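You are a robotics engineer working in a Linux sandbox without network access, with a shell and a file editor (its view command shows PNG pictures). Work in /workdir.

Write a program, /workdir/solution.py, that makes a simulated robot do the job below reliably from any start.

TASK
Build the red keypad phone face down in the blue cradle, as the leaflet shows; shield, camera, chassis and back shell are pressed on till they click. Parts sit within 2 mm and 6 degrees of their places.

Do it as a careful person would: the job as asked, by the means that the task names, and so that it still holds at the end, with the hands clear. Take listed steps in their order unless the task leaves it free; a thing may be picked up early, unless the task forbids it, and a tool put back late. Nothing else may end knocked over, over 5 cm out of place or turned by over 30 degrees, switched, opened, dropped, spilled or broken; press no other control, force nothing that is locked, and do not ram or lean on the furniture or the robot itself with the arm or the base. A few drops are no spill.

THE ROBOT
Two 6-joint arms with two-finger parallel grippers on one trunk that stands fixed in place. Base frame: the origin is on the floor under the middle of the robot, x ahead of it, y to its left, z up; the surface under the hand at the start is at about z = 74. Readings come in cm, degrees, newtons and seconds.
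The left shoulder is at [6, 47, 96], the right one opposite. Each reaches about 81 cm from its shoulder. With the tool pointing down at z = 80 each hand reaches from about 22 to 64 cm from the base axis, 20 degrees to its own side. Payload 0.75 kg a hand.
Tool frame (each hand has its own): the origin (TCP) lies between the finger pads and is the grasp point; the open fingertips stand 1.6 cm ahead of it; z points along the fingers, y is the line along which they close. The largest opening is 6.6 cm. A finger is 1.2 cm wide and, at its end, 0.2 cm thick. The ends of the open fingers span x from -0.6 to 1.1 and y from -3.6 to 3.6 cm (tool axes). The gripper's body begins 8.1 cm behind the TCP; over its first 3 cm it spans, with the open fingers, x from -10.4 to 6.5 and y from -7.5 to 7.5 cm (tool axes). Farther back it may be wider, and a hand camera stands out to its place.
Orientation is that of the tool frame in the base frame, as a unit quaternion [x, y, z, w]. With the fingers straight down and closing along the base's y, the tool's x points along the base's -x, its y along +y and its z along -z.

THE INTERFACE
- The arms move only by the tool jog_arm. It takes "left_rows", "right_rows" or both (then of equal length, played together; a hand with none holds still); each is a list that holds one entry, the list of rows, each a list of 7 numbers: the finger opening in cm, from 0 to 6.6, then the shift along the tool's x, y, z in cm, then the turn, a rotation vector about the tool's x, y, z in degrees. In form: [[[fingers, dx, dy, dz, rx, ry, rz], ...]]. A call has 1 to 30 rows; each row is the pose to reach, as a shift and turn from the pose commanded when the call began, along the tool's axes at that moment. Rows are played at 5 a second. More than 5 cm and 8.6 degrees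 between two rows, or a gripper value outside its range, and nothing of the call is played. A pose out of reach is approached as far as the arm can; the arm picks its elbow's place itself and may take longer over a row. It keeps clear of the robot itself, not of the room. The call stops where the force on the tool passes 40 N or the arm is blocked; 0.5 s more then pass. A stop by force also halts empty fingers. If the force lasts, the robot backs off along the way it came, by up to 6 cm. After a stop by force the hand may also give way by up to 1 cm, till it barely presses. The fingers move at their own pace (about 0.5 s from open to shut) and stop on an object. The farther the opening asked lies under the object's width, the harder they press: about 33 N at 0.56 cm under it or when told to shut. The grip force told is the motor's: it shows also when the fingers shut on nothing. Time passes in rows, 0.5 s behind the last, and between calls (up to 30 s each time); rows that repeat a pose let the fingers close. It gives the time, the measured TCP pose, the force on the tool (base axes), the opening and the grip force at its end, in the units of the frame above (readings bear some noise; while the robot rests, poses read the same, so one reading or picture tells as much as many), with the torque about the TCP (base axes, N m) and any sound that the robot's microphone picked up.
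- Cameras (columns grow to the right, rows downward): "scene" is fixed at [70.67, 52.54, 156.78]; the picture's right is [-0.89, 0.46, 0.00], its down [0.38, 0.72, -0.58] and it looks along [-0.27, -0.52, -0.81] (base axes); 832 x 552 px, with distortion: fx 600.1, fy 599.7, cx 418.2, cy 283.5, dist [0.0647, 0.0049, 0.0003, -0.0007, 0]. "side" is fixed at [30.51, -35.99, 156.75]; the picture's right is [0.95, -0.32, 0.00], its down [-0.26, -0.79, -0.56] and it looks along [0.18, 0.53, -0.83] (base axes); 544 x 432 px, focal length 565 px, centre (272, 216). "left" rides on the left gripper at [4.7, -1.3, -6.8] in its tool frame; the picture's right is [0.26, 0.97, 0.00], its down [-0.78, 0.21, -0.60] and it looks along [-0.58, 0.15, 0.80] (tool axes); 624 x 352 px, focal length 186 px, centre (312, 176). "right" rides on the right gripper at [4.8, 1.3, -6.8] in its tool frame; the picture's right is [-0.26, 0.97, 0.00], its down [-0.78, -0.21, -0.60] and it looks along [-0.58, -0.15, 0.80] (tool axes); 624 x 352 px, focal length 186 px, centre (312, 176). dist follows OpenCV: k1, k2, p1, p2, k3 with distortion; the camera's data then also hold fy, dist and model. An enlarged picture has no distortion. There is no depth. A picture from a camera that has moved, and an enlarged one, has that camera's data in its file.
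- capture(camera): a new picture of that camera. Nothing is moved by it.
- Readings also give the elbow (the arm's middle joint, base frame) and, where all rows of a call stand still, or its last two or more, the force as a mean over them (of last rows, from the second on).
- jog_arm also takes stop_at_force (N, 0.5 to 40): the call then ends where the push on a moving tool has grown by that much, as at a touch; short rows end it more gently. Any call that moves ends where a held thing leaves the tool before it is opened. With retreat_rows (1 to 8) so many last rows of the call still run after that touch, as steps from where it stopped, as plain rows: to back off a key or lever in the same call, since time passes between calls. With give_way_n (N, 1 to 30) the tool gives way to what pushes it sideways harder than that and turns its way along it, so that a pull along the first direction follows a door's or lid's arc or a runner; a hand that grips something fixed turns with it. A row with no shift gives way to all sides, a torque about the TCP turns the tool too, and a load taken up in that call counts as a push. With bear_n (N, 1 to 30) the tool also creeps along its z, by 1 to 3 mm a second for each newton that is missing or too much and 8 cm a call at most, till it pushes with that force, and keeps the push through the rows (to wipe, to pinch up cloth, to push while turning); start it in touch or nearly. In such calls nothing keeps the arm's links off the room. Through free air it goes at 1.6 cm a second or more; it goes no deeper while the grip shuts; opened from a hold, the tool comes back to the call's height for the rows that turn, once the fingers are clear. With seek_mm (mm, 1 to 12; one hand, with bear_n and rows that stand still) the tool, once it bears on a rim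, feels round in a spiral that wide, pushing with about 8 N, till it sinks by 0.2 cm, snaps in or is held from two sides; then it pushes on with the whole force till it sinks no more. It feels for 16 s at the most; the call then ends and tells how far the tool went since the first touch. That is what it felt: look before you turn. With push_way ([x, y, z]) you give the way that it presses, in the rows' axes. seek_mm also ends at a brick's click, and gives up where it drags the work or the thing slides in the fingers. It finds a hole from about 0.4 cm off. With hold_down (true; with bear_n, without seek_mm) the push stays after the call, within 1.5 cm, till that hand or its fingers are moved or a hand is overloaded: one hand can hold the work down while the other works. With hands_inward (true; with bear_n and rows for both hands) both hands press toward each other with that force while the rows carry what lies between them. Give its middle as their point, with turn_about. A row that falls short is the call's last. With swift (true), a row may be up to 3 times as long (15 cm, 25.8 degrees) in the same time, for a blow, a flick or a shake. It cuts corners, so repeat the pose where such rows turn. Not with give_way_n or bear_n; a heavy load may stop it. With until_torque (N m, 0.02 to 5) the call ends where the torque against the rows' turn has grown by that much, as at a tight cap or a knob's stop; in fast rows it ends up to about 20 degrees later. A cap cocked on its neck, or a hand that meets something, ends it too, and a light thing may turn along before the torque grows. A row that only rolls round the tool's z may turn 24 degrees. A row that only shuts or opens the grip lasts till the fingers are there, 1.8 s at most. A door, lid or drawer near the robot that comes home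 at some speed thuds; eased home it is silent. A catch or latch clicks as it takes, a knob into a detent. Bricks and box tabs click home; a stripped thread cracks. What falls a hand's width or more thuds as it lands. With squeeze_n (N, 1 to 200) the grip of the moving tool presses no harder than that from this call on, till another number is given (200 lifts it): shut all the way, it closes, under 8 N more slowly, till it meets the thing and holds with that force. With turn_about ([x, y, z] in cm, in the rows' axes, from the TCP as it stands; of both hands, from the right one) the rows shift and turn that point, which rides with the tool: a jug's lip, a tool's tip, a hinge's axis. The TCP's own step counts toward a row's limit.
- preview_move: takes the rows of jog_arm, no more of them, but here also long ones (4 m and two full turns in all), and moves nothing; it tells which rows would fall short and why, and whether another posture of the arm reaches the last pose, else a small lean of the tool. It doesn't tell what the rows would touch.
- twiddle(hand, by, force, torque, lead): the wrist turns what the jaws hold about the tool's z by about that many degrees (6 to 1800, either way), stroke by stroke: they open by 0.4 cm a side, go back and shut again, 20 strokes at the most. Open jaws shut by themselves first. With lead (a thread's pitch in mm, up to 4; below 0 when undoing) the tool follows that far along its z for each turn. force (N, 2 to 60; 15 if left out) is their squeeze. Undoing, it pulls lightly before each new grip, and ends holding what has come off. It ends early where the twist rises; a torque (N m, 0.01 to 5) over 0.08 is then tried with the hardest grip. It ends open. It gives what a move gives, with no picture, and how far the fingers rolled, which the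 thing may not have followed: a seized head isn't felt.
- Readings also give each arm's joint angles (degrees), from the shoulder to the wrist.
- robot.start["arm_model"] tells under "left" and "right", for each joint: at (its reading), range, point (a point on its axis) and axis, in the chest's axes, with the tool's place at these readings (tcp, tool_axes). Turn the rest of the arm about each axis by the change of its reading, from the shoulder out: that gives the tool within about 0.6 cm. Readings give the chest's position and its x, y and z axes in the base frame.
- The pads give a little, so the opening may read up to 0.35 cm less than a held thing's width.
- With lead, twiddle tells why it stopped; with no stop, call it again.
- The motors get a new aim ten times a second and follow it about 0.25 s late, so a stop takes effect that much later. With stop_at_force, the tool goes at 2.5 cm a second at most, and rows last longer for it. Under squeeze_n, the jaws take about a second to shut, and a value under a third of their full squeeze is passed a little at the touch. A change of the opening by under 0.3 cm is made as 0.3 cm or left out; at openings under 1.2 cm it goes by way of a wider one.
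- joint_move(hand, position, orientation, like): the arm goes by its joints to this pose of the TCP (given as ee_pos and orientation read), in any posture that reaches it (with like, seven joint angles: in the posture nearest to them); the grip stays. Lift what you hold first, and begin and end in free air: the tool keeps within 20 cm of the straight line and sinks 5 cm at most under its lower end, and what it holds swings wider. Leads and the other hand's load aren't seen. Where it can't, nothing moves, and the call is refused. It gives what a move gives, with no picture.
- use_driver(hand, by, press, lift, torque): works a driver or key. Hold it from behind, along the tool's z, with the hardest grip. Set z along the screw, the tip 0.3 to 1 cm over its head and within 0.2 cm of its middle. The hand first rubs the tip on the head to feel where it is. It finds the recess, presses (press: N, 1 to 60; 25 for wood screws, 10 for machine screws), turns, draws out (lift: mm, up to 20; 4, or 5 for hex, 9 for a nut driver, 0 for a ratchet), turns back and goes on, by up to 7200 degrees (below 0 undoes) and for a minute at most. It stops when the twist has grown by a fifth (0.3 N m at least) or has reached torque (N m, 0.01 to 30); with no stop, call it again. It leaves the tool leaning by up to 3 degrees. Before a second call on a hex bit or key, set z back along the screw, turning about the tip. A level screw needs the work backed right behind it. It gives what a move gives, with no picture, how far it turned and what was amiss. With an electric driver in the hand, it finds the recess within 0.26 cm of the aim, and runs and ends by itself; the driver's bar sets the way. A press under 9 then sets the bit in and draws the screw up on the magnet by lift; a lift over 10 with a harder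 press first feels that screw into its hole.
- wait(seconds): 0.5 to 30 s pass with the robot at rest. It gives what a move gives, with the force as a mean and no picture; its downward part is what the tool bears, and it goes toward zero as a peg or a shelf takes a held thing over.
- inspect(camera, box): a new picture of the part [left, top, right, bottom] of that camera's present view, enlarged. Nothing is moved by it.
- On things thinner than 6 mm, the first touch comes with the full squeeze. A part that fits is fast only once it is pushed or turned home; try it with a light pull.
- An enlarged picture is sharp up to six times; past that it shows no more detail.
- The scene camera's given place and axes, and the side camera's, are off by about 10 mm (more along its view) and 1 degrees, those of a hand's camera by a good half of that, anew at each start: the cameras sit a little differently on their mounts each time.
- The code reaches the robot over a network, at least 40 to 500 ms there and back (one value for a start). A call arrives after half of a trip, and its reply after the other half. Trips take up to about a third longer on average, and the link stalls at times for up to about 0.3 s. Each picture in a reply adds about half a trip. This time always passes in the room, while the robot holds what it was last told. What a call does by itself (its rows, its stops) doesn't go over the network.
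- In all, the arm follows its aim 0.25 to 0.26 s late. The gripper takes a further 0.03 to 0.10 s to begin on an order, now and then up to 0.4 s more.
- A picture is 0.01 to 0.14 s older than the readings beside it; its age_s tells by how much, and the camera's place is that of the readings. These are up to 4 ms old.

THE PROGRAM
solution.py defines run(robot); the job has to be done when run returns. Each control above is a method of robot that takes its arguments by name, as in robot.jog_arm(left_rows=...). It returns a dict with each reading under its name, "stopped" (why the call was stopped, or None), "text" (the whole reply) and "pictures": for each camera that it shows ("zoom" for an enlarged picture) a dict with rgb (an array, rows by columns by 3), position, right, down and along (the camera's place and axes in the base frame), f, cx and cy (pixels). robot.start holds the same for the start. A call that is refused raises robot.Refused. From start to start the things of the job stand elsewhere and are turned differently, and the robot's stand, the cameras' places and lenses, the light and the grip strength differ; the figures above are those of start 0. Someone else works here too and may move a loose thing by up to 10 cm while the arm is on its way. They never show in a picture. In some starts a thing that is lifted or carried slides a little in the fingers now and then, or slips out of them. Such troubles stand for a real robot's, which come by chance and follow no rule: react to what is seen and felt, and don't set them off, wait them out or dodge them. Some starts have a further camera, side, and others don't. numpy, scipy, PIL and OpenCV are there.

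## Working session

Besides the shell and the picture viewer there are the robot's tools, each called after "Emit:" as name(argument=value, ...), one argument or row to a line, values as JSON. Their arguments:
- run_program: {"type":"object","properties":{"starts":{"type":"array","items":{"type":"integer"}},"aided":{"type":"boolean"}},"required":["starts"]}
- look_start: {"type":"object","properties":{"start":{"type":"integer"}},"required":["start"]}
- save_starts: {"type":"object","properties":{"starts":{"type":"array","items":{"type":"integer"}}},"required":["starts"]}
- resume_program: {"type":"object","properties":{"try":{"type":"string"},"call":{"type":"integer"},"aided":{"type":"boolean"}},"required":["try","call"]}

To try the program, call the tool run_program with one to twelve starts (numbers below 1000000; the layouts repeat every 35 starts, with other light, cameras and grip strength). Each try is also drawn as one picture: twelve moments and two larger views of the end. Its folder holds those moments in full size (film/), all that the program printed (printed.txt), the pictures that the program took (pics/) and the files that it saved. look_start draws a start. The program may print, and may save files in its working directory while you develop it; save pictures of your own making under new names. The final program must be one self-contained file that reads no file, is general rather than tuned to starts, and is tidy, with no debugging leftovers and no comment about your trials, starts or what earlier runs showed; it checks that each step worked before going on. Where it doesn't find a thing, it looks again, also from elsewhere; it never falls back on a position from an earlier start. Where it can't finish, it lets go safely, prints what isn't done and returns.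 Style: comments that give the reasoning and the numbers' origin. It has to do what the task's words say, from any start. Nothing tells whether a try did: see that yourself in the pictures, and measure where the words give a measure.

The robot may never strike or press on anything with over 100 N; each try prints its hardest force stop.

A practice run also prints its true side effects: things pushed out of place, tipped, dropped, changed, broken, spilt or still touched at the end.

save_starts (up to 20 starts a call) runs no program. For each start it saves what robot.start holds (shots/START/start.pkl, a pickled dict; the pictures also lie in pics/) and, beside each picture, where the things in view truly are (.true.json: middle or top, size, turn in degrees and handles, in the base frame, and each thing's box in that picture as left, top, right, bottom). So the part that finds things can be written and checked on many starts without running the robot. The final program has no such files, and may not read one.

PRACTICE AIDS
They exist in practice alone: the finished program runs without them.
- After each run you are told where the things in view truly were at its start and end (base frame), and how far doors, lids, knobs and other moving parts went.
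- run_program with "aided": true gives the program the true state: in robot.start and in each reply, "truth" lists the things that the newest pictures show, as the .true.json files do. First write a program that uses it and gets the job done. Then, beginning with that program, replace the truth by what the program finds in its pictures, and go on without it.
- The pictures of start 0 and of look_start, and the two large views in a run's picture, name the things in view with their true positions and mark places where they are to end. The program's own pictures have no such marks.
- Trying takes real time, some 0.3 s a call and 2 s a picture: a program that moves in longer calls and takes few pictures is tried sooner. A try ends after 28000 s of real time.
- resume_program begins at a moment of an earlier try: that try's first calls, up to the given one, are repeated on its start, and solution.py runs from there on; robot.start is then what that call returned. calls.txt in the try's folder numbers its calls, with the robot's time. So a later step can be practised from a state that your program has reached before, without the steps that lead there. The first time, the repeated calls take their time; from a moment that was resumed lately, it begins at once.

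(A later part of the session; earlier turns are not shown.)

View /workdir/v/a.png

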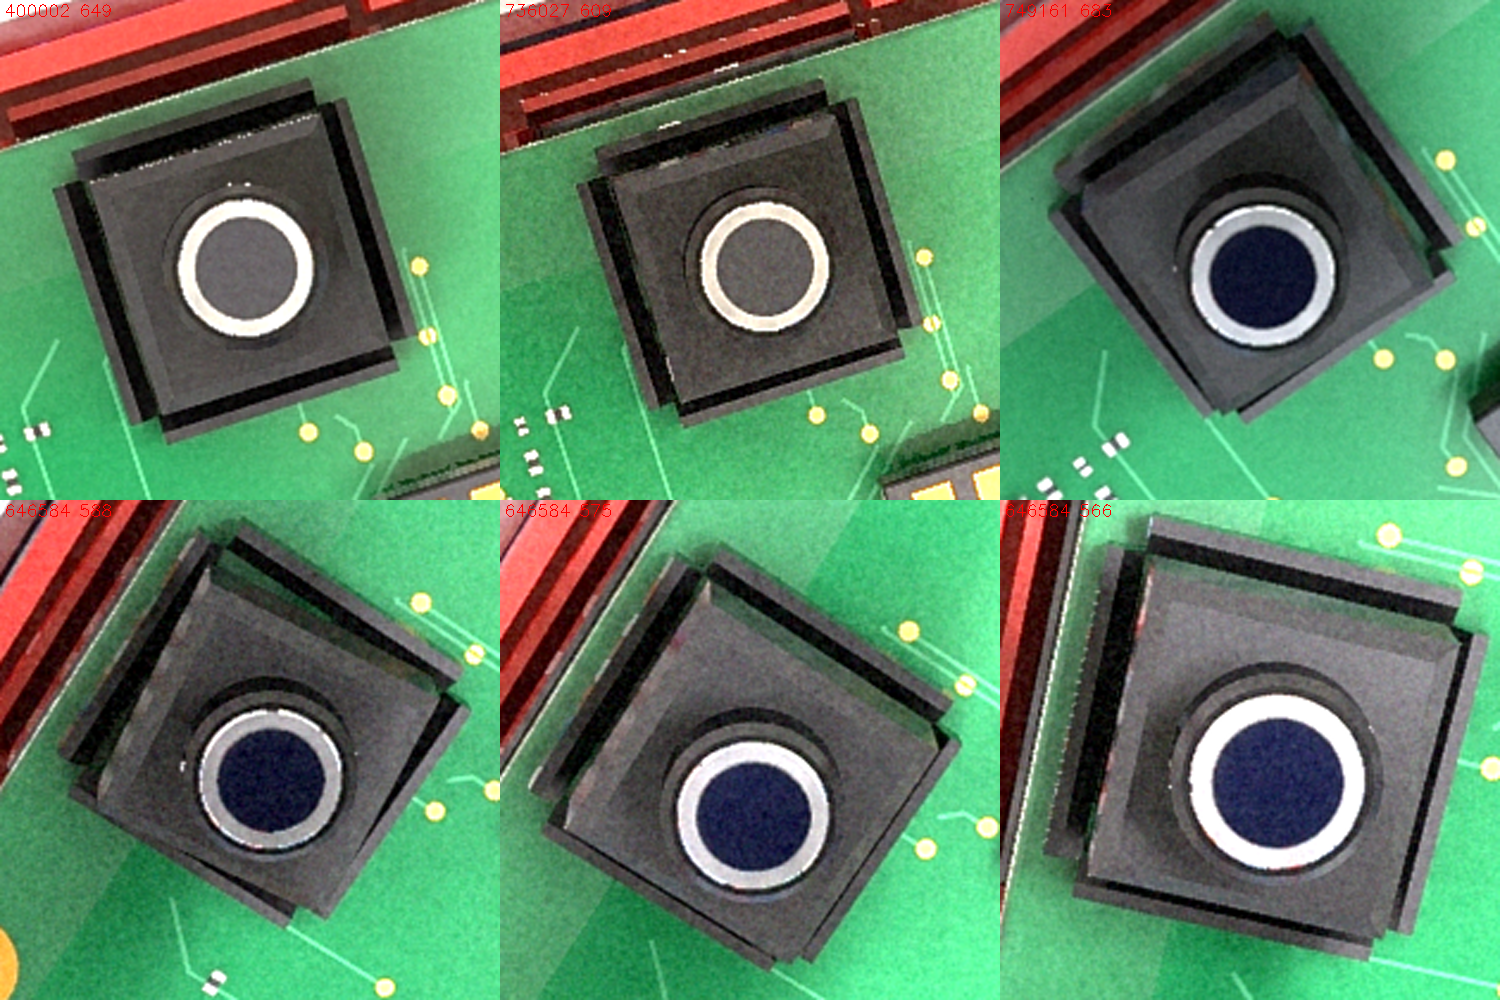

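```bash
cd /workdir && cat src/g_plan.py
```

```text
from f_scene import *

# ---------------------------------------------------------------- planning
# Each choice gets a cost: about 1 for a mild drawback, infinite where it can't be done.

DOWN = spin(1, 180)  # the tool pointing down and closing along y
SPARE = 0.36  # the least opening beyond a part's width: the gripper makes no change under 0.3 cm
TIP_CORNERS = np.array([[-0.19, 0, 1.6], [0.82, 0, 1.6]])
TURN = 40  # the cost of each quarter turn that a part lacks to be upright, as each takes one more handling


def above(T, height):
    return shift(0, 0, height) @ T


def leaning(way, pitch):
    """The tool with its closing line level, turned to a heading and with its tips swung that way."""
    return spin(2, way) @ spin(1, -np.asarray(pitch)) @ DOWN


def grip_width(part, grasps):
    return np.ptp(grasps[..., :3, 1] @ (part.hull if part.small else part.body.corners).T, axis=-1)


def is_square(part, grasps):
    """Whether the fingers close on two opposite sides of the part."""
    line = np.abs(grasps[..., :3, 1])
    return (line[..., 2] < 0.12) & ((line[..., :2].min(-1) < 0.12) | (part.period == 0))


def grasps_for(part, at, rough=False):
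    """Tool poses in the part's frame that pinch it as it lies at a pose, and how poor each hold is. A proper hold is
    square to two of its sides. A rough one closes in any level direction, to get the part out of a corner."""
    pad = lattice(np.arange(-0.4, 1, 0.06), [0], np.arange(0.03, 0.6, 0.06))
    pad = pad[(pad[:, 0] > -0.19 - 0.36 * pad[:, 2]) & (pad[:, 0] < 0.82 + 0.2 * pad[:, 2])] * [1, 1, -1] + [0, 0, 1.6]
    ways = spin(2, np.arange(0, 360, 90 if part.period and not rough else 20))
    grasps, costs = [np.zeros((0, 4, 4))], [np.zeros(0)]
    for way in pose(at[:3, :3].T) @ ways if rough else ways:
        corners, up = carry(inverse(way), part.hull if rough and part.small else part.body.corners), (at @ way)[2, :3]
        if np.ptp(corners[:, 1]) > OPEN - 0.8 or abs(up[1]) > 0.65:
            continue
        # The flat stretch of the side that a finger meets, and its outline as seen along the closing line, with up up.
        side = corners if rough else corners[corners[:, 1] > corners[:, 1].max() - 0.05]
        level = spin(1, np.degrees(np.arctan2(up[0], up[2])))
        outline = carry(inverse(level), side)
        low, high = outline.min(0), outline.max(0)
        half = max((high[0] - low[0]) / 2 - 0.3, 0.15)
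        deepest = high[2] - carry(inverse(level), corners)[:, 2].min()
        bites = [bite for bite in (0.17, 0.22, 0.28, 0.35, 0.45, 0.6, 0.8, 1.1) if bite < deepest + 0.05]
        stations = np.linspace(-half, half, 2 * int(half / (0.35 if part.small else 0.9)) + 3)
        pitch, bite, along = lattice(np.arange(-44, 53, 4), bites, stations).T
        tools = leaning(0, pitch)
        tools[:, 2, 3] = high[2] - bite - carry(tools, TIP_CORNERS)[..., 2].min(1)
        pads = carry(tools, pad)
        low_enough = pads[..., 2] < high[2]
        tools[:, 0, 3] = (low[0] + high[0]) / 2 + along - np.sum(pads[..., 0] * low_enough, 1) / low_enough.sum(1)
        middle = (corners.min(0) + corners.max(0)) / 2
        tools = shift(0, middle[1], 0) @ level @ tools
        pads = carry(tools, pad)[..., ::2]
        touch = np.all((pads > side.min(0)[::2]) & (pads < side.max(0)[::2]), -1)
        area = touch.sum(1) * 0.06 ** 2
        lever = np.sum((pads[..., 0] - middle[0]) * touch, 1) / np.maximum(touch.sum(1), 1)
        aside = touch @ (pad[:, 0] - TIP[0]) / np.maximum(touch.sum(1), 1)
        # A long part that is held by its end droops, and drags its far end over what it is set on.
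        cost = (lever / min(4, part.size[0] / 1.5)) ** 2 + (lever / 3.8) ** 6
        cost += 1.5 * np.log(0.2 / np.clip(area, 1e-3, 0.2))
        cost += np.minimum((aside / 0.17) ** 2, 3 + np.abs(aside) / 0.17) + (up[1] / 0.3) ** 2
        grasps.append((way @ tools)[area > 0.03])
        costs.append(cost[area > 0.03])
    return np.concatenate(grasps), np.concatenate(costs)


def some_of(costs, count):
    """Indices of a varied choice among the possible ones, cheap ones more often."""
    order = np.argsort(costs + 1.5 * DICE.gumbel(size=len(costs)))[:count]
    return order[np.isfinite(costs[order])]


class Planner:
    """Weighs the ways to handle one part among the things that lie around it."""

    def __init__(self, scene, part):
        self.scene, self.part = scene, part
        things = scene.things(part)
        self.tight, self.roomy, self.wide = (Relief(things, margin) for margin in (0.05, 0.25, 1.2))
        self.bare, self.graze, self.sequels = Relief([scene.bench]), -0.03, {}

    def posture(self, arm, tools, least=1.2):
        """Cost of the arm's posture and of the camera's slant; the gripper's body must be clear.
        With the arm nearly straight, fine moves scatter three times as much in height as with a bent one."""
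        room = np.minimum(arm.room(tools), arm.room(above(tools, 3)))
        slant = angle(tools[..., :3, :3] @ (TIP - arm.mount[:3, 3]), -UP)
        costs = (np.maximum(10 - room, 0) / 6) ** 2 + 0.7 * np.maximum(5.5 - room, 0) ** 2
        costs += (slant / 50) ** 2 + ((180 - tilt(tools)) / 60) ** 2
        costs = np.where((room > least) & (tilt(tools) > 126), costs, np.inf)
        able = np.isfinite(costs)
        if able.any():
            clear = -self.wide.depth(tools[able], BODY_POINTS)
            costs[able] += np.where(clear > 0.3, (np.maximum(1.8 - clear, 0) / 1.2) ** 2, np.inf)
        return costs

    def overlap(self, relief, tools, widths, spare=SPARE):
        """How much too low the fingers are for closing or opening at these poses."""
        depths, widths = np.zeros(len(tools)), np.round(widths, 1)
        for width in np.unique(widths):
            depths[widths == width] = relief.depth(tools[widths == width], finger_points(width, width + spare))
        return depths

    def spare(self, relief, tool, width, spares, clear):
        """The first of some openings beyond a width with which the fingers stay so many cm clear of a relief."""
        return next((spare for spare in spares if self.overlap(relief, tool[None], [width], spare) < -clear), SPARE)

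    def handling(self, arm, places, grasps, fall, least=1.2):
        """Cost of picking the part up at poses or, where it may be let fall by so many cm, of putting it down there."""
        tools = places @ grasps
        costs = self.posture(arm, tools, least)
        able = np.isfinite(costs)
        tools, widths = tools[able], np.broadcast_to(grip_width(self.part, grasps), able.shape)[able]
        low = self.overlap(self.tight, tools, widths)
        if fall:
            costs[able] += np.where(low < fall, (np.maximum(low + 0.03, 0) / (0.36 * fall)) ** 2, np.inf)
        else:
            # The way down strays by up to 2 mm, and a finger that meets a high wall sticks to it.
            near = self.overlap(self.roomy, tools, widths)
            cramped = (near > 0) + 3 * np.clip(near - 0.25, 0, 1)
            costs[able] += np.where(low < self.graze, cramped + (np.clip(low + 0.1, 0, 0.3) / 0.08) ** 2, np.inf)
        return costs

    def seating(self, arm, grasps, least=1.2):
        """For each grasp: the cost of setting the part in its place, and the best way to offer it.
        The fingers may stop on a pocket's wall, as long as the part has reached the wall's sloping rim by then."""
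        offers, costs = self.part.offers()
        costs = costs[:, None] + self.handling(arm, self.part.goal() @ offers[:, None], grasps, 0.25, least)
        return np.where(is_square(self.part, grasps), costs.min(0), np.inf), offers[costs.argmin(0)]

    def spots(self, count):
        """Free places on the mats and the empty stands where the part would lie flat and firmly."""
        part, tries = self.part, 1500
        places = shift(DICE.uniform(-9, 11, tries), DICE.uniform(7, 26, tries) * DICE.choice(SIDES, tries), 0)
        places = places @ spin(2, DICE.uniform(-180, 180, tries))
        batches = [self.bare.rest(part, some, 0.03) for some in np.split(places, 10)]
        places, margin, _ = map(np.concatenate, zip(*batches))
        places = places[(margin > 0.2 * part.size[:2].min()) & (np.abs(places[:, 2, 3] - (MAT + STAND) / 2) < 0.36)]
        if part.small:
            # A small part may topple as it is let go, so the ground must be level all round.
            ground = self.bare.at(carry(places, np.c_[circle(0, 0, 1.2 + part.size[0]), np.zeros(20)]))
            places = places[np.abs(ground - places[:, 2, 3:]).max(1) < 0.01]
        points = np.vstack([part.hull * 1.05, part.points])
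        return places[(self.wide if part.small else self.roomy).depth(places, points) < 0.03][:count]

    def turnings(self, grasps):
        """For each of some leans of the hand and each grasp: how the part would be held over level ground,
        the quarter turns that it would still lack to be upright once let go, and the cost."""
        part, pitches = self.part, np.arange(-44, 53, 2)[:, None]
        attitudes = leaning(0, pitches) @ pose(np.swapaxes(grasps[:, :3, :3], 1, 2))
        up, slope = attitudes[..., 2, :3], tilt(attitudes)
        # It stays on its side while its middle is over that side; 7 degrees are kept in hand for the jolt.
        across = np.ptp(unit(up * [1, 1, 0] + [1e-6, 0, 0]) @ part.hull.T, axis=-1)
        reach = np.degrees(np.arctan(np.ptp(part.solids[0].corners[:, 2]) / across))
        lacking = sum(0.5 + 0.5 * np.tanh((slope + 7 - limit) / 6) for limit in (90 - reach, 90 + reach))
        askew = np.abs(slope - 90 * np.round(lacking))
        tips = np.einsum("pgi,gki->pgk", up, carry(grasps, TIP_CORNERS)).min(-1)
        fall = np.maximum((up @ part.hull.T).min(-1) - tips, 0)
        costs = TURN * lacking + (askew * max(1.5, part.size[0]) / 30) ** 2 + (fall / 0.3) ** 2
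        return attitudes, np.round(lacking), costs + ((pitches - 4) / 37) ** 6

    def grounded(self, attitudes):
        """The part in these attitudes, with its middle over the origin and its lowest point on the ground."""
        middles, lowest = carry(attitudes, self.part.middle), carry(attitudes, self.part.hull)[..., 2].min(-1)
        return shift(-middles[..., 0], -middles[..., 1], -lowest) @ attitudes

    def onward(self, arms, places):
        """The least cost of the next handling, if the part rests at these poses with one and the same face up."""
        face = tuple(np.round(places[0, 2, :3], 1) + 0)
        if face not in self.sequels:
            grasps, holds = grasps_for(self.part, places[0])
            if face[2] < 0.9 and len(grasps):
                holds = holds + self.turnings(grasps)[2].min(0)
            self.sequels[face] = []
            for arm in arms:
                few = some_of(holds, 6000 // len(self.part.offers()[0]))
                costs = holds[few] + (self.seating(arm, grasps[few])[0] if face[2] > 0.9 else 0)
                chosen = some_of(costs, 60)
                self.sequels[face].append((arm, grasps[few][chosen], costs[chosen]))
        costs = [np.min(costs + self.handling(arm, places[:, None], grasps, 0), 1, initial=np.inf)
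                 for arm, grasps, costs in self.sequels[face]]
        return np.minimum(np.min(costs, 0), TURN * (1.75 - face[2]))

    def detour(self, arms, choices):
        """The best way to lay the part down for a fresh hold, for a part that is askew or out of one arm's reach.
        choices holds (arm, grasps, costs); the answer is (cost, arm, grasp, place)."""
        options = [(arm, grasps, costs, *self.turnings(grasps)) for arm, grasps, costs in choices]
        best = (np.inf, None, None, None)
        for attempt in range(6):
            spots = self.spots(80)
            for arm, grasps, costs, attitudes, lacking, turning in options * (len(spots) > 0):
                # Later rounds also try cheaper turns, which may be the only ones that the arm can make.
                few = some_of((costs + turning).ravel() / 3 ** (attempt // 2), 70)
                lean, hold = np.unravel_index(few, turning.shape)
                held = attitudes[lean, hold]
                places = spots[:, None] @ self.grounded(spin(2, -heading(held)) @ held)
                totals = costs[hold] + turning[lean, hold] + self.handling(arm, places, grasps[hold], 0.7)
                chosen, totals = totals.argmin(1), totals.min(1)
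                places, turns = places[np.arange(len(spots)), chosen], lacking[lean, hold][chosen, None]
                # The face that will come to lie on top, and the pose once the part has tipped there.
                faces = np.where(turns == 1, unit(places[:, 2, :3] * [1, 1, 0]), (1 - turns) * UP)
                normals = np.einsum("nij,nj->ni", places[:, :3, :3], faces)
                tipped = pose(turn(unit(np.cross(normals, UP)) * angle(normals, UP)[:, None]) @ places[:, :3, :3])
                rests = pose(place=spots[:, :3, 3]) @ self.grounded(tipped)
                hopeful = totals < min(best[0], totals.min() + 12)
                for face in np.unique(np.round(faces[hopeful], 1), axis=0):
                    alike = np.flatnonzero(hopeful & (length(faces - face) < 0.1))
                    sums = totals[alike] + self.onward(arms, rests[alike])
                    if sums.min() < best[0]:
                        k = alike[sums.argmin()]
                        best = (sums.min(), arm, grasps[hold[chosen[k]]], places[k])
            if attempt and best[0] < min((costs + turning).min() for _, _, costs, _, _, turning in options) + 20:
                break
        return best

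    def first_hold(self, arms, tried, bearable):
        """The arm and the grasp with which to pick the part up. tried holds those of earlier attempts;
        a direct way to the part's place is taken if its cost is bearable. For a part that lies hemmed in,
        rough holds are weighed as well, and at last those where a finger grazes something."""
        part, offers, easiest = self.part, [], np.inf
        for rough, self.graze in ((False, -0.03), (True, -0.03), (False, 0.3), (True, 0.3)):
            grasps, holds = grasps_for(part, part.pose, rough)
            choices = []
            for arm in arms:
                # A rough hold swings the part round as the fingers close, which is the worse the longer it is.
                costs = holds + rough * (9 + part.size[0]) + self.handling(arm, part.pose, grasps, 0)
                for off in [difference(grasps, grasp) for user, grasp in tried if user is arm]:
                    costs += 4 * np.exp(-length(off[:, :3]) - length(off[:, 3:]) / 20)
                able = some_of(costs, 3000)
                if len(able):
                    choices.append((arm, grasps[able], costs[able]))
                    easiest = min(easiest, costs.min())
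                if len(able) and not rough:
                    few = some_of(costs, 6000 // len(part.offers()[0]))
                    totals = costs[few] + self.seating(arm, grasps[few])[0]
                    offers.append((totals.min(), arm, grasps[few][totals.argmin()]))
            if choices and not any(offer[0] < bearable for offer in offers):
                offers.append(self.detour(arms, choices)[:3])
            offers = [offer for offer in offers if np.isfinite(offer[0])]
            if offers and easiest < 14:
                break
        if not offers:
            raise Trouble(f"no hand can take hold of the {part.name} where it lies")
        return min(offers, key=lambda offer: offer[0])[1:]

    def push(self, arms, point):
        """The arm and the tool pose for pressing on a point with the lowest edge of the shut fingertips."""
        way, pitch = lattice(np.arange(0, 360, 10), np.arange(-40, 41, 4)).T
        edges = TIP_CORNERS.mean(0) + np.clip(pitch / 8, -1, 1)[:, None] * np.diff(TIP_CORNERS, axis=0) / 2
        tools = pose(place=point) @ leaning(way, pitch) @ pose(place=-edges)
        cramped = self.roomy.depth(tools, finger_points(0)) > -0.1
        costs = np.array([self.posture(arm, tools) + (pitch / 20) ** 2 + 5 * cramped for arm in arms])
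        which, best = np.unravel_index(costs.argmin(), costs.shape)
        if not np.isfinite(costs[which, best]):
            raise Trouble(f"no hand can press on the {self.part.name}")
        return arms[which], tools[best], edges[best]

    def viewpoint(self, arm, point, distance, whim):
        """A tool pose from which a point shows clear of the fingers, nearly from above; and its cost."""
        aim = carry(arm.mount, distance * unit([0, -0.35, 1]))
        way, pitch = lattice(np.arange(0, 360, 15), np.arange(-40, 41, 10)).T
        tools = pose(place=point) @ leaning(way, pitch) @ pose(place=-aim)
        slant = angle(tools[:, :3, :3] @ (aim - arm.mount[:3, 3]), -UP)
        clear = self.wide.depth(tools, np.vstack([BODY_POINTS, finger_points(OPEN)[::5]])) < -3
        effort = length(arm.joints_for(tools) - arm.joints) / 100
        costs = ((slant - 18) / 15) ** 2 + effort + whim * DICE.random(len(tools))
        costs = np.where(clear & (arm.room(tools) > 5), costs, np.inf)
        return costs.min(), tools[costs.argmin()]
```

```bash
cd /workdir && cat mkr.py && cat src/dev.py && cat src/offl.py && cat lg.sh && sed -n 560,592p runs/055_start646584/calls.txt
```

```text
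# usage: mkr.py START LAST_FITTED part,part [views] -> dev stub for resuming a self-contained try (no saved state)
import sys
s,last,names=sys.argv[1],sys.argv[2],sys.argv[3].split(',')
extra=sys.argv[4] if len(sys.argv)>4 else 'pass'
open('/workdir/solution.py','w').write(f'''import sys; sys.path.insert(0,'/workdir/src')
import dev
from h_job import *
def script(B):
    S=B.scene; P={{p.name:p for p in S.parts}}; k=S.parts.index(P[{last!r}])
    for p in S.parts[:k+1]: S.assume_seated(p); p.fitted=True; B.arms[0].snaps+=p.clicks
    for a in B.arms: a.opening=OPEN; B.insist(a.jump,B.parking(a))
    for a in B.arms[::-1]:
        B.insist(B.find_bench,a)
        for p in sorted(S.parts,key=lambda p:-p.size[0]*p.size[1]):
            if not p.known and p.pose[1,3]*a.side>0 and p.name!={names[0]!r}: B.insist(B.hunt,p,False)
    {extra}
    for p in S.parts:
        if p.name in {names}: B.fit(p); p.fitted=True
    B.insist(B.finish)
def run(robot): dev.main(robot,script,start='/workdir/shots/{s}/start.pkl')
''')
# dev wrapper: logging, overlays, snapshots, resume
import os
os.environ['OPENBLAS_NUM_THREADS']='1'; os.environ['OMP_NUM_THREADS']='1'
import sys,time,pickle,traceback,functools,json,glob,re
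import h_job,f_scene,d_arm,g_plan
from h_job import *
cv2.setNumThreads(1)
np.set_printoptions(precision=2,suppress=True,linewidth=220)
NAMES={'front housing':'housing','display module':'display','rubber keypad':'keypad','earpiece capsule':'earpiece','blue microphone':'microphone','green main board':'board','processor shield':'shield','camera module':'camera','brass buzzer motor':'buzzer','grey chassis':'chassis','round loudspeaker':'loudspeaker','white torch lamp':'lamp','yellow battery':'battery','red back shell':'shell'}
class G: f=None; calls=0; t=0; n=0; B=None; depth=0; truth={}; stops=[]
def log(*a):
    if G.f: print(f'[{G.calls} {G.t:.0f}]'+' '*G.depth,*a,file=G.f,flush=True)
def wrapped(d,p=360): return (d+p/2)%p-p/2
def fmt(T): return f'({T[0,3]:.2f} {T[1,3]:.2f} {T[2,3]:.2f} h{heading(T):.1f} t{tilt(T):.1f})'
class Proxy:
    def __init__(s,r): s._r=r; s.start=r.start; s.Refused=r.Refused
    def __getattr__(s,n):
        f=getattr(s._r,n)
        def g(**k):
            r=G.reply=f(**k); G.calls+=1; G.t=r.get('t',G.t)
            if r.get('stopped'): log('STOPPED',r['stopped']); G.stops.append(G.calls)
            extra=[l for l in r['text'].split('\n') if not re.match(r'(t:|left_|right_|chest|left joints|right joints|truth)',l)] if n not in('capture','inspect') else []
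            extra=[l for l in extra if not l.startswith('stop')]
            if extra: log('TEXT',' | '.join(extra)[:400])
            for t in r.get('truth') or []:
                if isinstance(t,dict) and t.get('name') in NAMES: G.truth[NAMES[t['name']]]=t
            return r
        return g
def state(B):
    return dict(parts=[(p.pose,p.grip,p.spread,p.known) for p in B.scene.parts],active=B.active and B.active.hand,
        fitted=[p.name for p in B.scene.parts if p.fitted],misc=(B.taken_from,B.hold_seen),
        arms=[{**{k:v for k,v in vars(a).items() if k not in('robot','fingers','held','reply','whole','other')},'held':a.held and a.held.name} for a in B.arms])
def restore(B,st):
    P={p.name:p for p in B.scene.parts}
    for p,s in zip(B.scene.parts,st['parts']): p.pose,p.grip,p.spread,p.known=s
    for a,s in zip(B.arms,st['arms']): vars(a).update({k:v for k,v in s.items() if k!='band'}); a.held=P.get(s['held'])
    B.active=next((a for a in B.arms if a.hand==st['active']),None); [setattr(p,'fitted',p.name in st['fitted']) for p in B.scene.parts]; B.taken_from,B.hold_seen=st.get('misc',(None,False))
def overlay(S,arm,pic,tool):
    tool=tool@inverse(arm.tool)@arm.tool_at(pic.joints); things=S.things()+arm.riders(tool)
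    E=Edges(pic,tool@arm.mount,things,range(len(things)),spacing=5); im=(255*(pic.rgb[...,::-1]/255.)**0.7).astype(np.uint8).copy()
    if len(E.thing):
        off,m=E.search(3); w=weigh(off,m,np.zeros(len(m)),1.2)[1]
        for p,x in zip(E.pixel,w): cv2.circle(im,tuple(int(16*v) for v in p),12,(0,255,0) if x>.5 else (255,0,255),-1,cv2.LINE_AA,4)
    return im
def pack(p):
    return dict(png=cv2.imencode('.jpg',p.rgb,[cv2.IMWRITE_JPEG_QUALITY,98,cv2.IMWRITE_JPEG_SAMPLING_FACTOR,cv2.IMWRITE_JPEG_SAMPLING_FACTOR_444])[1],f=p.f,centre=p.centre,read_pose=p.read_pose,joints=p.joints)
def unpack(d):
    T=d['read_pose']; p=Picture(dict(rgb=cv2.imdecode(d['png'],1),f=d['f'],cx=d['centre'][0]+.5,cy=d['centre'][1]+.5,right=T[:3,0],down=T[:3,1],along=T[:3,2],position=T[:3,3]),d['f']<200); p.joints=d['joints']; return p
def wrap(cls,name,before=None,after=None,indent=True):
    f=getattr(cls,name)
    @functools.wraps(f)
    def g(*a,**k):
        c=before(*a,**k) if before else None; G.depth+=indent
        try: r=f(*a,**k)
        finally: G.depth-=indent
        if after: after(c,r,*a,**k)
        return r
    setattr(cls,name,g)
def install():
    def fit_b(S,arm,pics,tool,doubt,*a): return state(G.B),arm.held and arm.held.grip
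    def fit_a(c,r,S,arm,pics,tool,doubt,*a):
        if sys._getframe(2).f_code.co_name=='refind' and S.shares.get(sys._getframe(2).f_locals['part'],0)<sys._getframe(2).f_locals['share']+0.08: return
        G.n+=1; near=[p for p in S.parts if p in S.shares and length(p.centre()-r[:3,3])<7]
        log(f'fit#{G.n} {arm.hand[0]} agr{S.agreement:.2f} inn',difference(r,arm.tool),' '.join(f'{p.name[:5]}{S.shares[p]:.2f}' for p in near),*(('grip',difference(arm.held.grip,c[1])) if arm.held else ()))
        im=np.hstack([overlay(S,arm,p,r) for p in pics]); arm.riders(r)
        cv2.imwrite(f'look/{G.n:03}.jpg',cv2.putText(im,str(G.n),(4,16),0,.55,(0,255,255)),[cv2.IMWRITE_JPEG_QUALITY,88])
        pickle.dump(dict(state=c[0],hand=arm.hand,pics=[pack(p) for p in pics],tool=tool,doubt=doubt,out=r),open(f'look/{G.n:03}.pkl','wb'))
    wrap(Scene,'fit',fit_b,fit_a)
    def rest_a(c,r,bd,part,spot,relief,*x):
        log('resting',part.name,spot,' '.join(f'{v:.2f}{fmt(T)}' for v,T,_ in r[:3]))
        G.n+=1; pickle.dump(dict(state=state(G.B),hand=G.B.active.hand,pics=[pack(bd.picture)],part=part.name,spot=spot),open(f'look/{G.n:03}r.pkl','wb'))
    wrap(Backdrop,'resting',None,rest_a)
    wrap(Scene,'find',None,lambda c,r,S,arm,p,w,*a: log('find',p.name,r,fmt(p.pose)))
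    wrap(Scene,'refind',lambda S,a,p,*x: p.pose,lambda c,r,S,a,p,*x: log('refind',p.name,difference(p.pose,c)) if c is not p.pose else None)
    wrap(Scene,'settle',lambda S,a,p,*x: (p.pose,S.shares.get(p,0)),lambda c,r,S,a,p,*x: log('settle',p.name,'was',difference(c[0],p.twin(p.goal(),c[0])),f'{c[1]:.2f}','kept' if c[0] is p.pose else f'now {S.shares.get(p,0):.2f}'))
    wrap(h_job,'calibrate_mount',None,lambda c,r,arm: log('mount',r,difference(arm.mount,arm.read_mount)))
    wrap(Builder,'hunt',lambda B,p,*x: log('hunt',p.name))
    def pick_b(B,arm,p,g):
        pickle.dump(state(B),open(f'state_{G.calls}.pkl','wb')); t=p.pose@g; log('PICK',p.name,fmt(p.pose),arm.hand,f'lean{180-tilt(t):.0f} camlow{t[2,0]<0} room{float(arm.room(t)):.1f} tip',carry(g,TIP),f'z{carry(g,TIP_CORNERS)[:,2].min():.2f} w{grip_width(p,g):.2f}')
    wrap(Builder,'pick',pick_b,lambda c,r,B,arm,p,g: log('picked',bool(arm.held),p.known,'gap',arm.gap,*(('vs plan',difference(inverse(p.grip),g)) if arm.held else ())))
    def put_b(B,arm,place,precise):
        p=arm.held; log('PUT',p.name,fmt(place()),precise,f'room{float(arm.room(place()@inverse(p.grip))):.1f}'); return p
    def put_a(p,r,B,arm,place,precise): log('put done' if not arm.held else 'put REPLAN',precise,p.known,fmt(p.pose),'off',difference(p.pose,p.twin(p.goal() if precise else place(),p.pose)))
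    wrap(Builder,'put',put_b,put_a)
    a0=Builder.aim
    def aim(B,arm,place,planned):
        try: r=a0(B,arm,place,planned)
        except Stopped: log('put REPLAN',difference(arm.held.grip,planned),B.hold_seen); raise
        log('aim',difference(arm.held.pose,arm.held.twin(place(),arm.held.pose)),'raised',round((r@arm.held.grip)[2,3]-place()[2,3],2)); return r
    Builder.aim=aim
    wrap(Builder,'check',None,lambda c,r,B,arm,p,*x: r or log('CHECK FAILED',p.name,B.scene.shares.get(p)))
    wrap(Scene,'look',None,lambda c,r,S,*x: r or log('LOOK FAILED'),False)
    wrap(Scene,'orient',lambda S,a,p,*x: p.pose,lambda c,r,S,a,p,*x: log('ORIENT',p.name,fmt(c),'->',fmt(p.pose)) if length(difference(p.twin(p.pose,c),c)[3:])>30 else None)
    wrap(Builder,'confirm',lambda B,ps: log('confirm'),lambda c,r,B,ps: log('confirmed',r is None,r and r.name,*[f'{p.name}:{B.scene.shares.get(p,0):.2f}{p.offset()[:3]}' for p in ps]))
    wrap(Builder,'refit',lambda B,p: log('REFIT',p.name,p.known,p.offset()),lambda c,r,B,p: log('refitted',p.name,p.offset()))
    f0=Builder.land
    def land(*a): r=f0(*a); log('land' if r else 'land CAUGHT',carry(a[0].tool,TIP)-carry(a[1],TIP)); return r
    Builder.land=staticmethod(land)
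    wrap(Builder,'press',lambda B,p: (pickle.dump(state(B),open(f'state_{G.calls}.pkl','wb')),log('PRESS',p.name)),lambda c,r,B,p: log('pressed',[a.snaps for a in B.arms],'off',difference(p.pose,p.twin(p.goal(),p.pose))))
    wrap(Arm,'edge',lambda a,goal,*x,**k: goal-carry(a.tool,TIP),lambda c,r,a,goal,*x,**k: log('edge want',c,'miss',carry(a.tool,TIP)-goal,'F',G.reply[a.hand+'_ft_force']))
    wrap(Arm,'straight',None,lambda c,r,a,T,*x,**k: log('straight miss',difference(a.tool,T),'band',a.band_offset))
    wrap(Arm,'grip',lambda a,*x,**k: carry(a.tool,TIP),lambda c,r,a,o,*x,**k: log('grip',round(float(o),2),'gap',a.gap,'force',G.reply[a.hand+'_grasp_force'],'moved',carry(a.tool,TIP)-c))
    def jog_a(c,r,a,cmds,**k):
        if sys._getframe(2).f_code.co_name=='bear_down': log('bear tip',carry(a.tool,TIP),'F',G.reply[a.hand+'_ft_force'])
        pickle.dump(dict(call=G.calls,hand=a.hand,t=G.t,before=c[0],cmd0=a.linkage.backward(c[1]),band=c[2],cmds=a.linkage.backward(cmds),after=a.joints,ok=r,opt=k,why=sys._getframe(2).f_code.co_name,F=G.reply[a.hand+'_ft_force'],held=a.held and a.held.name),G.moves); G.moves.flush()
    G.moves=open('moves.pkl','wb'); wrap(Arm,'jog',lambda a,*x,**k:(a.joints,a.command,a.band_offset.copy()),jog_a,False)
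    def part_b(B,p,*x):
        log('=====',p.name); pickle.dump(state(B),open(f'state_{G.calls}.pkl','wb'))
    wrap(Builder,'fit',part_b)
    wrap(Builder,'survey',None,lambda c,r,B: compare(B))
def main(robot,script,resume=None,start=None):
    os.makedirs('look',exist_ok=True); G.f=open('log.txt','w'); install(); t0=time.time()
    P=Proxy(robot)
    if resume: P.start=pickle.load(open(os.path.dirname(resume)+'/start.pkl','rb'))
    if start: P.start=pickle.load(open(start,'rb'))
    pickle.dump(dict(P.start),open('start.pkl','wb'))
    B=G.B=Builder(P)
    if start:
        r=robot.wait(seconds=0.5)
        for a in B.arms: a.read(r); a.command=a.linkage.forward(a.joints+a.band(a.joints)[0])
    if resume:
        restore(B,pickle.load(open(resume,'rb'))); G.calls=int(re.findall(r'state_(\d+)',resume)[0])
    try: script(B)
    except Exception: print(''.join(traceback.format_exc().splitlines(True)[-5:])[-500:]); log(traceback.format_exc())
    pickle.dump(state(B),open(f'state_{G.calls}.pkl','wb'))
    print(f'calls {G.calls} t {G.t:.0f} real {time.time()-t0:.0f} cpu {time.process_time():.0f} stops {G.stops} fitted {sum(p.fitted for p in B.scene.parts)}')
def layout_truth(s):
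    T={}
    for f in glob.glob(f'/workdir/shots/{s%35}/pics/*.true.json'):
        for t in json.load(open(f))['things']:
            if t['name'] in NAMES: T[NAMES[t['name']]]=t
    h=T['housing']['centre']; o=np.array([min((46.5,51.5),key=lambda v:abs(v+6.5-h[0])),min((12,7,2,-3),key=lambda v:abs(v+10-h[1])),74])
    return T,o
def compare(B):
    T,o=layout_truth(int(re.findall(r'start(\d+)',os.getcwd())[0])); bad=[]
    for p in B.scene.parts:
        if p.name not in T: continue
        t=T[p.name]; d=p.centre()-(np.array(t['centre'])-o); dy=wrapped(heading(p.pose)-t['yaw']-90,p.period) if p.period else 0
        line=f"{p.name} {p.known} d{d} yaw{dy:.0f} tilt{tilt(p.pose):.0f}/{t['tilt']}"; log(line)
        if not p.known or length(d)>.2 or abs(tilt(p.pose)-t['tilt'])>4 or abs(dy)>3: bad.append(line)
    print('survey:',bad or 'ok')
def stress(rate,seed):
    """practice only: open the fingers somewhere along a carry, to exercise the recovery"""
    rng=np.random.default_rng(seed); jog=Arm.jog; count={}
    def g(a,cmds,**k):
        names=[]; f=sys._getframe(1)
        while f and len(names)<7: names.append(f.f_code.co_name); f=f.f_back
        p=rate if 'travel' in names and 'straight' not in names else rate/4 if 'line_up' in names else 0
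        if not(a.held and count.get(a.held.name,0)<1 and rng.random()<p): return jog(a,cmds,**k)
        count[a.held.name]=1; n=len(cmds); k0=int(np.clip(round(n*rng.uniform(0.15,1)**0.6),1,n-1)); batch=np.array(cmds[:k0+1])
        if k0>20: jog(a,batch[:k0-5]); batch=batch[k0-5:]
        steps=difference(np.vstack([a.command[None],batch])[1:],np.vstack([a.command[None],batch])[:-1])
        if length(steps[:,:3]).max()>4.8 or length(steps[:,3:]).max()>8.4: jog(a,batch[:-1]); batch=batch[-1:]
        rows=[[0.,*r] for r in difference(inverse(a.command)@batch,np.eye(4)).tolist()]
        wide=min(a.gap+0.9,OPEN)
        for r in rows[-2:]: r[0]=wide
        a.command=batch[-1]; a.read(a.robot.jog_arm(**{a.hand+'_rows':[rows]})); a.read(a.robot.wait(seconds=0.6))
        part=a.held; a.release(); a.opening=0; a.read(a.robot.jog_arm(**{a.hand+'_rows':[[[0,0,0,0,0,0,0]]]})); a.adrift=True
        log('DROPPED',part.name,fmt(part.pose),'gap',a.gap)
        raise Stopped
    Arm.jog=g
# offline helpers: rebuild a Builder from a saved look
import sys,glob,pickle,os; sys.path.insert(0,'/workdir/src')
import dev
from h_job import *
class R:
    Refused=Exception
    def __init__(s,run): s.start=pickle.load(open(f'/workdir/runs/{run}/start.pkl','rb'))
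_B={}
def builder(run):
    if run not in _B: _B[run]=Builder(R(run))
    return _B[run]
def at_state(run,n):
    B=builder(run); dev.restore(B,pickle.load(open(f'/workdir/runs/{run}/state_{n}.pkl','rb'))); return B
def at_look(run,n):
    f=n if isinstance(n,str) else glob.glob(f'/workdir/runs/{run}/look/{n:03}*.pkl')[0]
    d=pickle.load(open(f,'rb')); B=builder(run); dev.restore(B,d['state'])
    return B,next(a for a in B.arms if a.hand==d['hand']),[dev.unpack(p) for p in d['pics']],d
def part(B,n): return next(p for p in B.scene.parts if p.name==n)
#!/bin/bash
# lg.sh RUN [from-part] [width] [to-part] : short log
f=$(ls -d /workdir/runs/$1)/log.txt
sed -n "/===== ${2:-housing}/,/===== ${4:-zzz}/p" $f | grep -a -v -E "edge want|straight miss|fit#|grip [0-9]|resting|bear tip|settle|stops so far|land \[" | sed -E 's/ +/ /g; s/camlow(True|False) //' | cut -c1-${3:-150}
560 723.2 s jog_arm
561 724.4 s wait
562 726.7 s jog_arm
563 728.2 s jog_arm
564 729.3 s wait
565 729.5 s capture
566 729.8 s inspect
567 733.1 s jog_arm
568 733.2 s capture
569 733.8 s inspect
570 737.1 s jog_arm
571 737.2 s capture
572 737.8 s inspect
573 742.1 s jog_arm
574 742.3 s capture
575 742.6 s inspect
576 745.2 s jog_arm
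577 746.6 s jog_arm
578 748.0 s jog_arm
579 749.1 s jog_arm
580 750.2 s jog_arm
581 751.5 s jog_arm
582 753.6 s jog_arm
583 755.2 s jog_arm
584 757.3 s jog_arm
585 758.5 s jog_arm
586 759.6 s wait
587 759.8 s capture
588 760.1 s inspect
589 768.2 s jog_arm
590 774.7 s jog_arm
591 774.8 s capture
592 775.1 s inspect
```

```bash
cd /workdir && ls -d runs/*/log.txt | wc -l && sed -n '/PRESS camera/,/pressed/p' runs/036_start38/log.txt | cut -c1-200; grep -a "put done True" runs/036_start38/log.txt | sed -n 8,9p
```

```text
103
[906 1125]  PRESS camera
[910 1139]    fit#271 r agr0.67 inn [ 0.04  0.03 -0.02  0.01  0.19 -0.04] housi0.56 board0.69 camer0.63
[910 1139]     fit#272 r agr0.68 inn [ 0.   -0.   -0.    0.02  0.02 -0.02] housi0.56 board0.70 camer0.64
[910 1139]    settle camera was [ -0.04   0.    -0.     0.1    0.03 -10.65] 0.63 now 0.64
[911 1142]   straight miss [-0.07  0.01 -0.29 -0.39  0.11  0.41] band [ 0.05  0.5  -0.44 -0.11  0.29 -0.07]
[912 1144]   edge want [ 0.07 -0.   -0.41] miss [-0.1   0.01 -0.32] F [-9.1, -6.1, -0.1]
[913 1144]   edge want [ 0.1  -0.01 -0.03] miss [-0.06 -0.02 -0.07] F [-4.3, -4.6, 0.6]
[914 1145]   edge want [0.06 0.02 0.07] miss [-0.02  0.02 -0.02] F [-7.6, -6.7, 1.1]
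[915 1146]   edge want [ 0.02 -0.02 -0.23] miss [-0.01  0.02  0.22] F [-2.1, -1.9, 2.1]
[916 1149]   bear tip [5.21 0.29 3.43] F [0.6, 2.2, 15.1]
[917 1151]   TEXT heard: snap
[917 1151]   bear tip [5.14 0.28 3.31] F [-2.3, -1.0, 22.2]
[918 1152]   bear tip [5.17 0.33 3.35] F [2.4, 3.1, 9.0]
[919 1154]   straight miss [ 0.21  0.12  0.1   0.39 -0.45 -0.02] band [ 0.05  0.42 -0.35 -0.09  0.21 -0.02]
[920 1156]    edge want [ 0.    0.   -0.04] miss [-0.05 -0.01  0.16] F [0.0, -0.3, -0.3]
[921 1157]   grip 6.6 gap 6.6 force 0.1 moved [-0.02  0.01  0.2 ]
[923 1157]    fit#273 r agr0.70 inn [ 0.03 -0.03 -0.01  0.08  0.09 -0.01] camer0.67
[923 1157]     fit#274 r agr0.70 inn [ 0.    0.    0.    0.01  0.01 -0.04] camer0.66
[923 1157]    settle camera was [-0.08  0.    0.02  0.25  3.36 -9.8 ] 0.67 now 0.66
[923 1157]  pressed [0, 2] off [-0.02 -0.01  0.   -0.01 -0.06 -9.59]
[906 1125]  put done True True (4.90 -0.05 2.15 h-10.3 t0.2) off [  0.01   0.03  -0.01   0.17   0.04 -10.24]
[970 1218]  put done True True (-4.71 -1.21 2.13 h-0.7 t0.2) off [-0.    0.02  0.   -0.02  0.04  0.  ]
```

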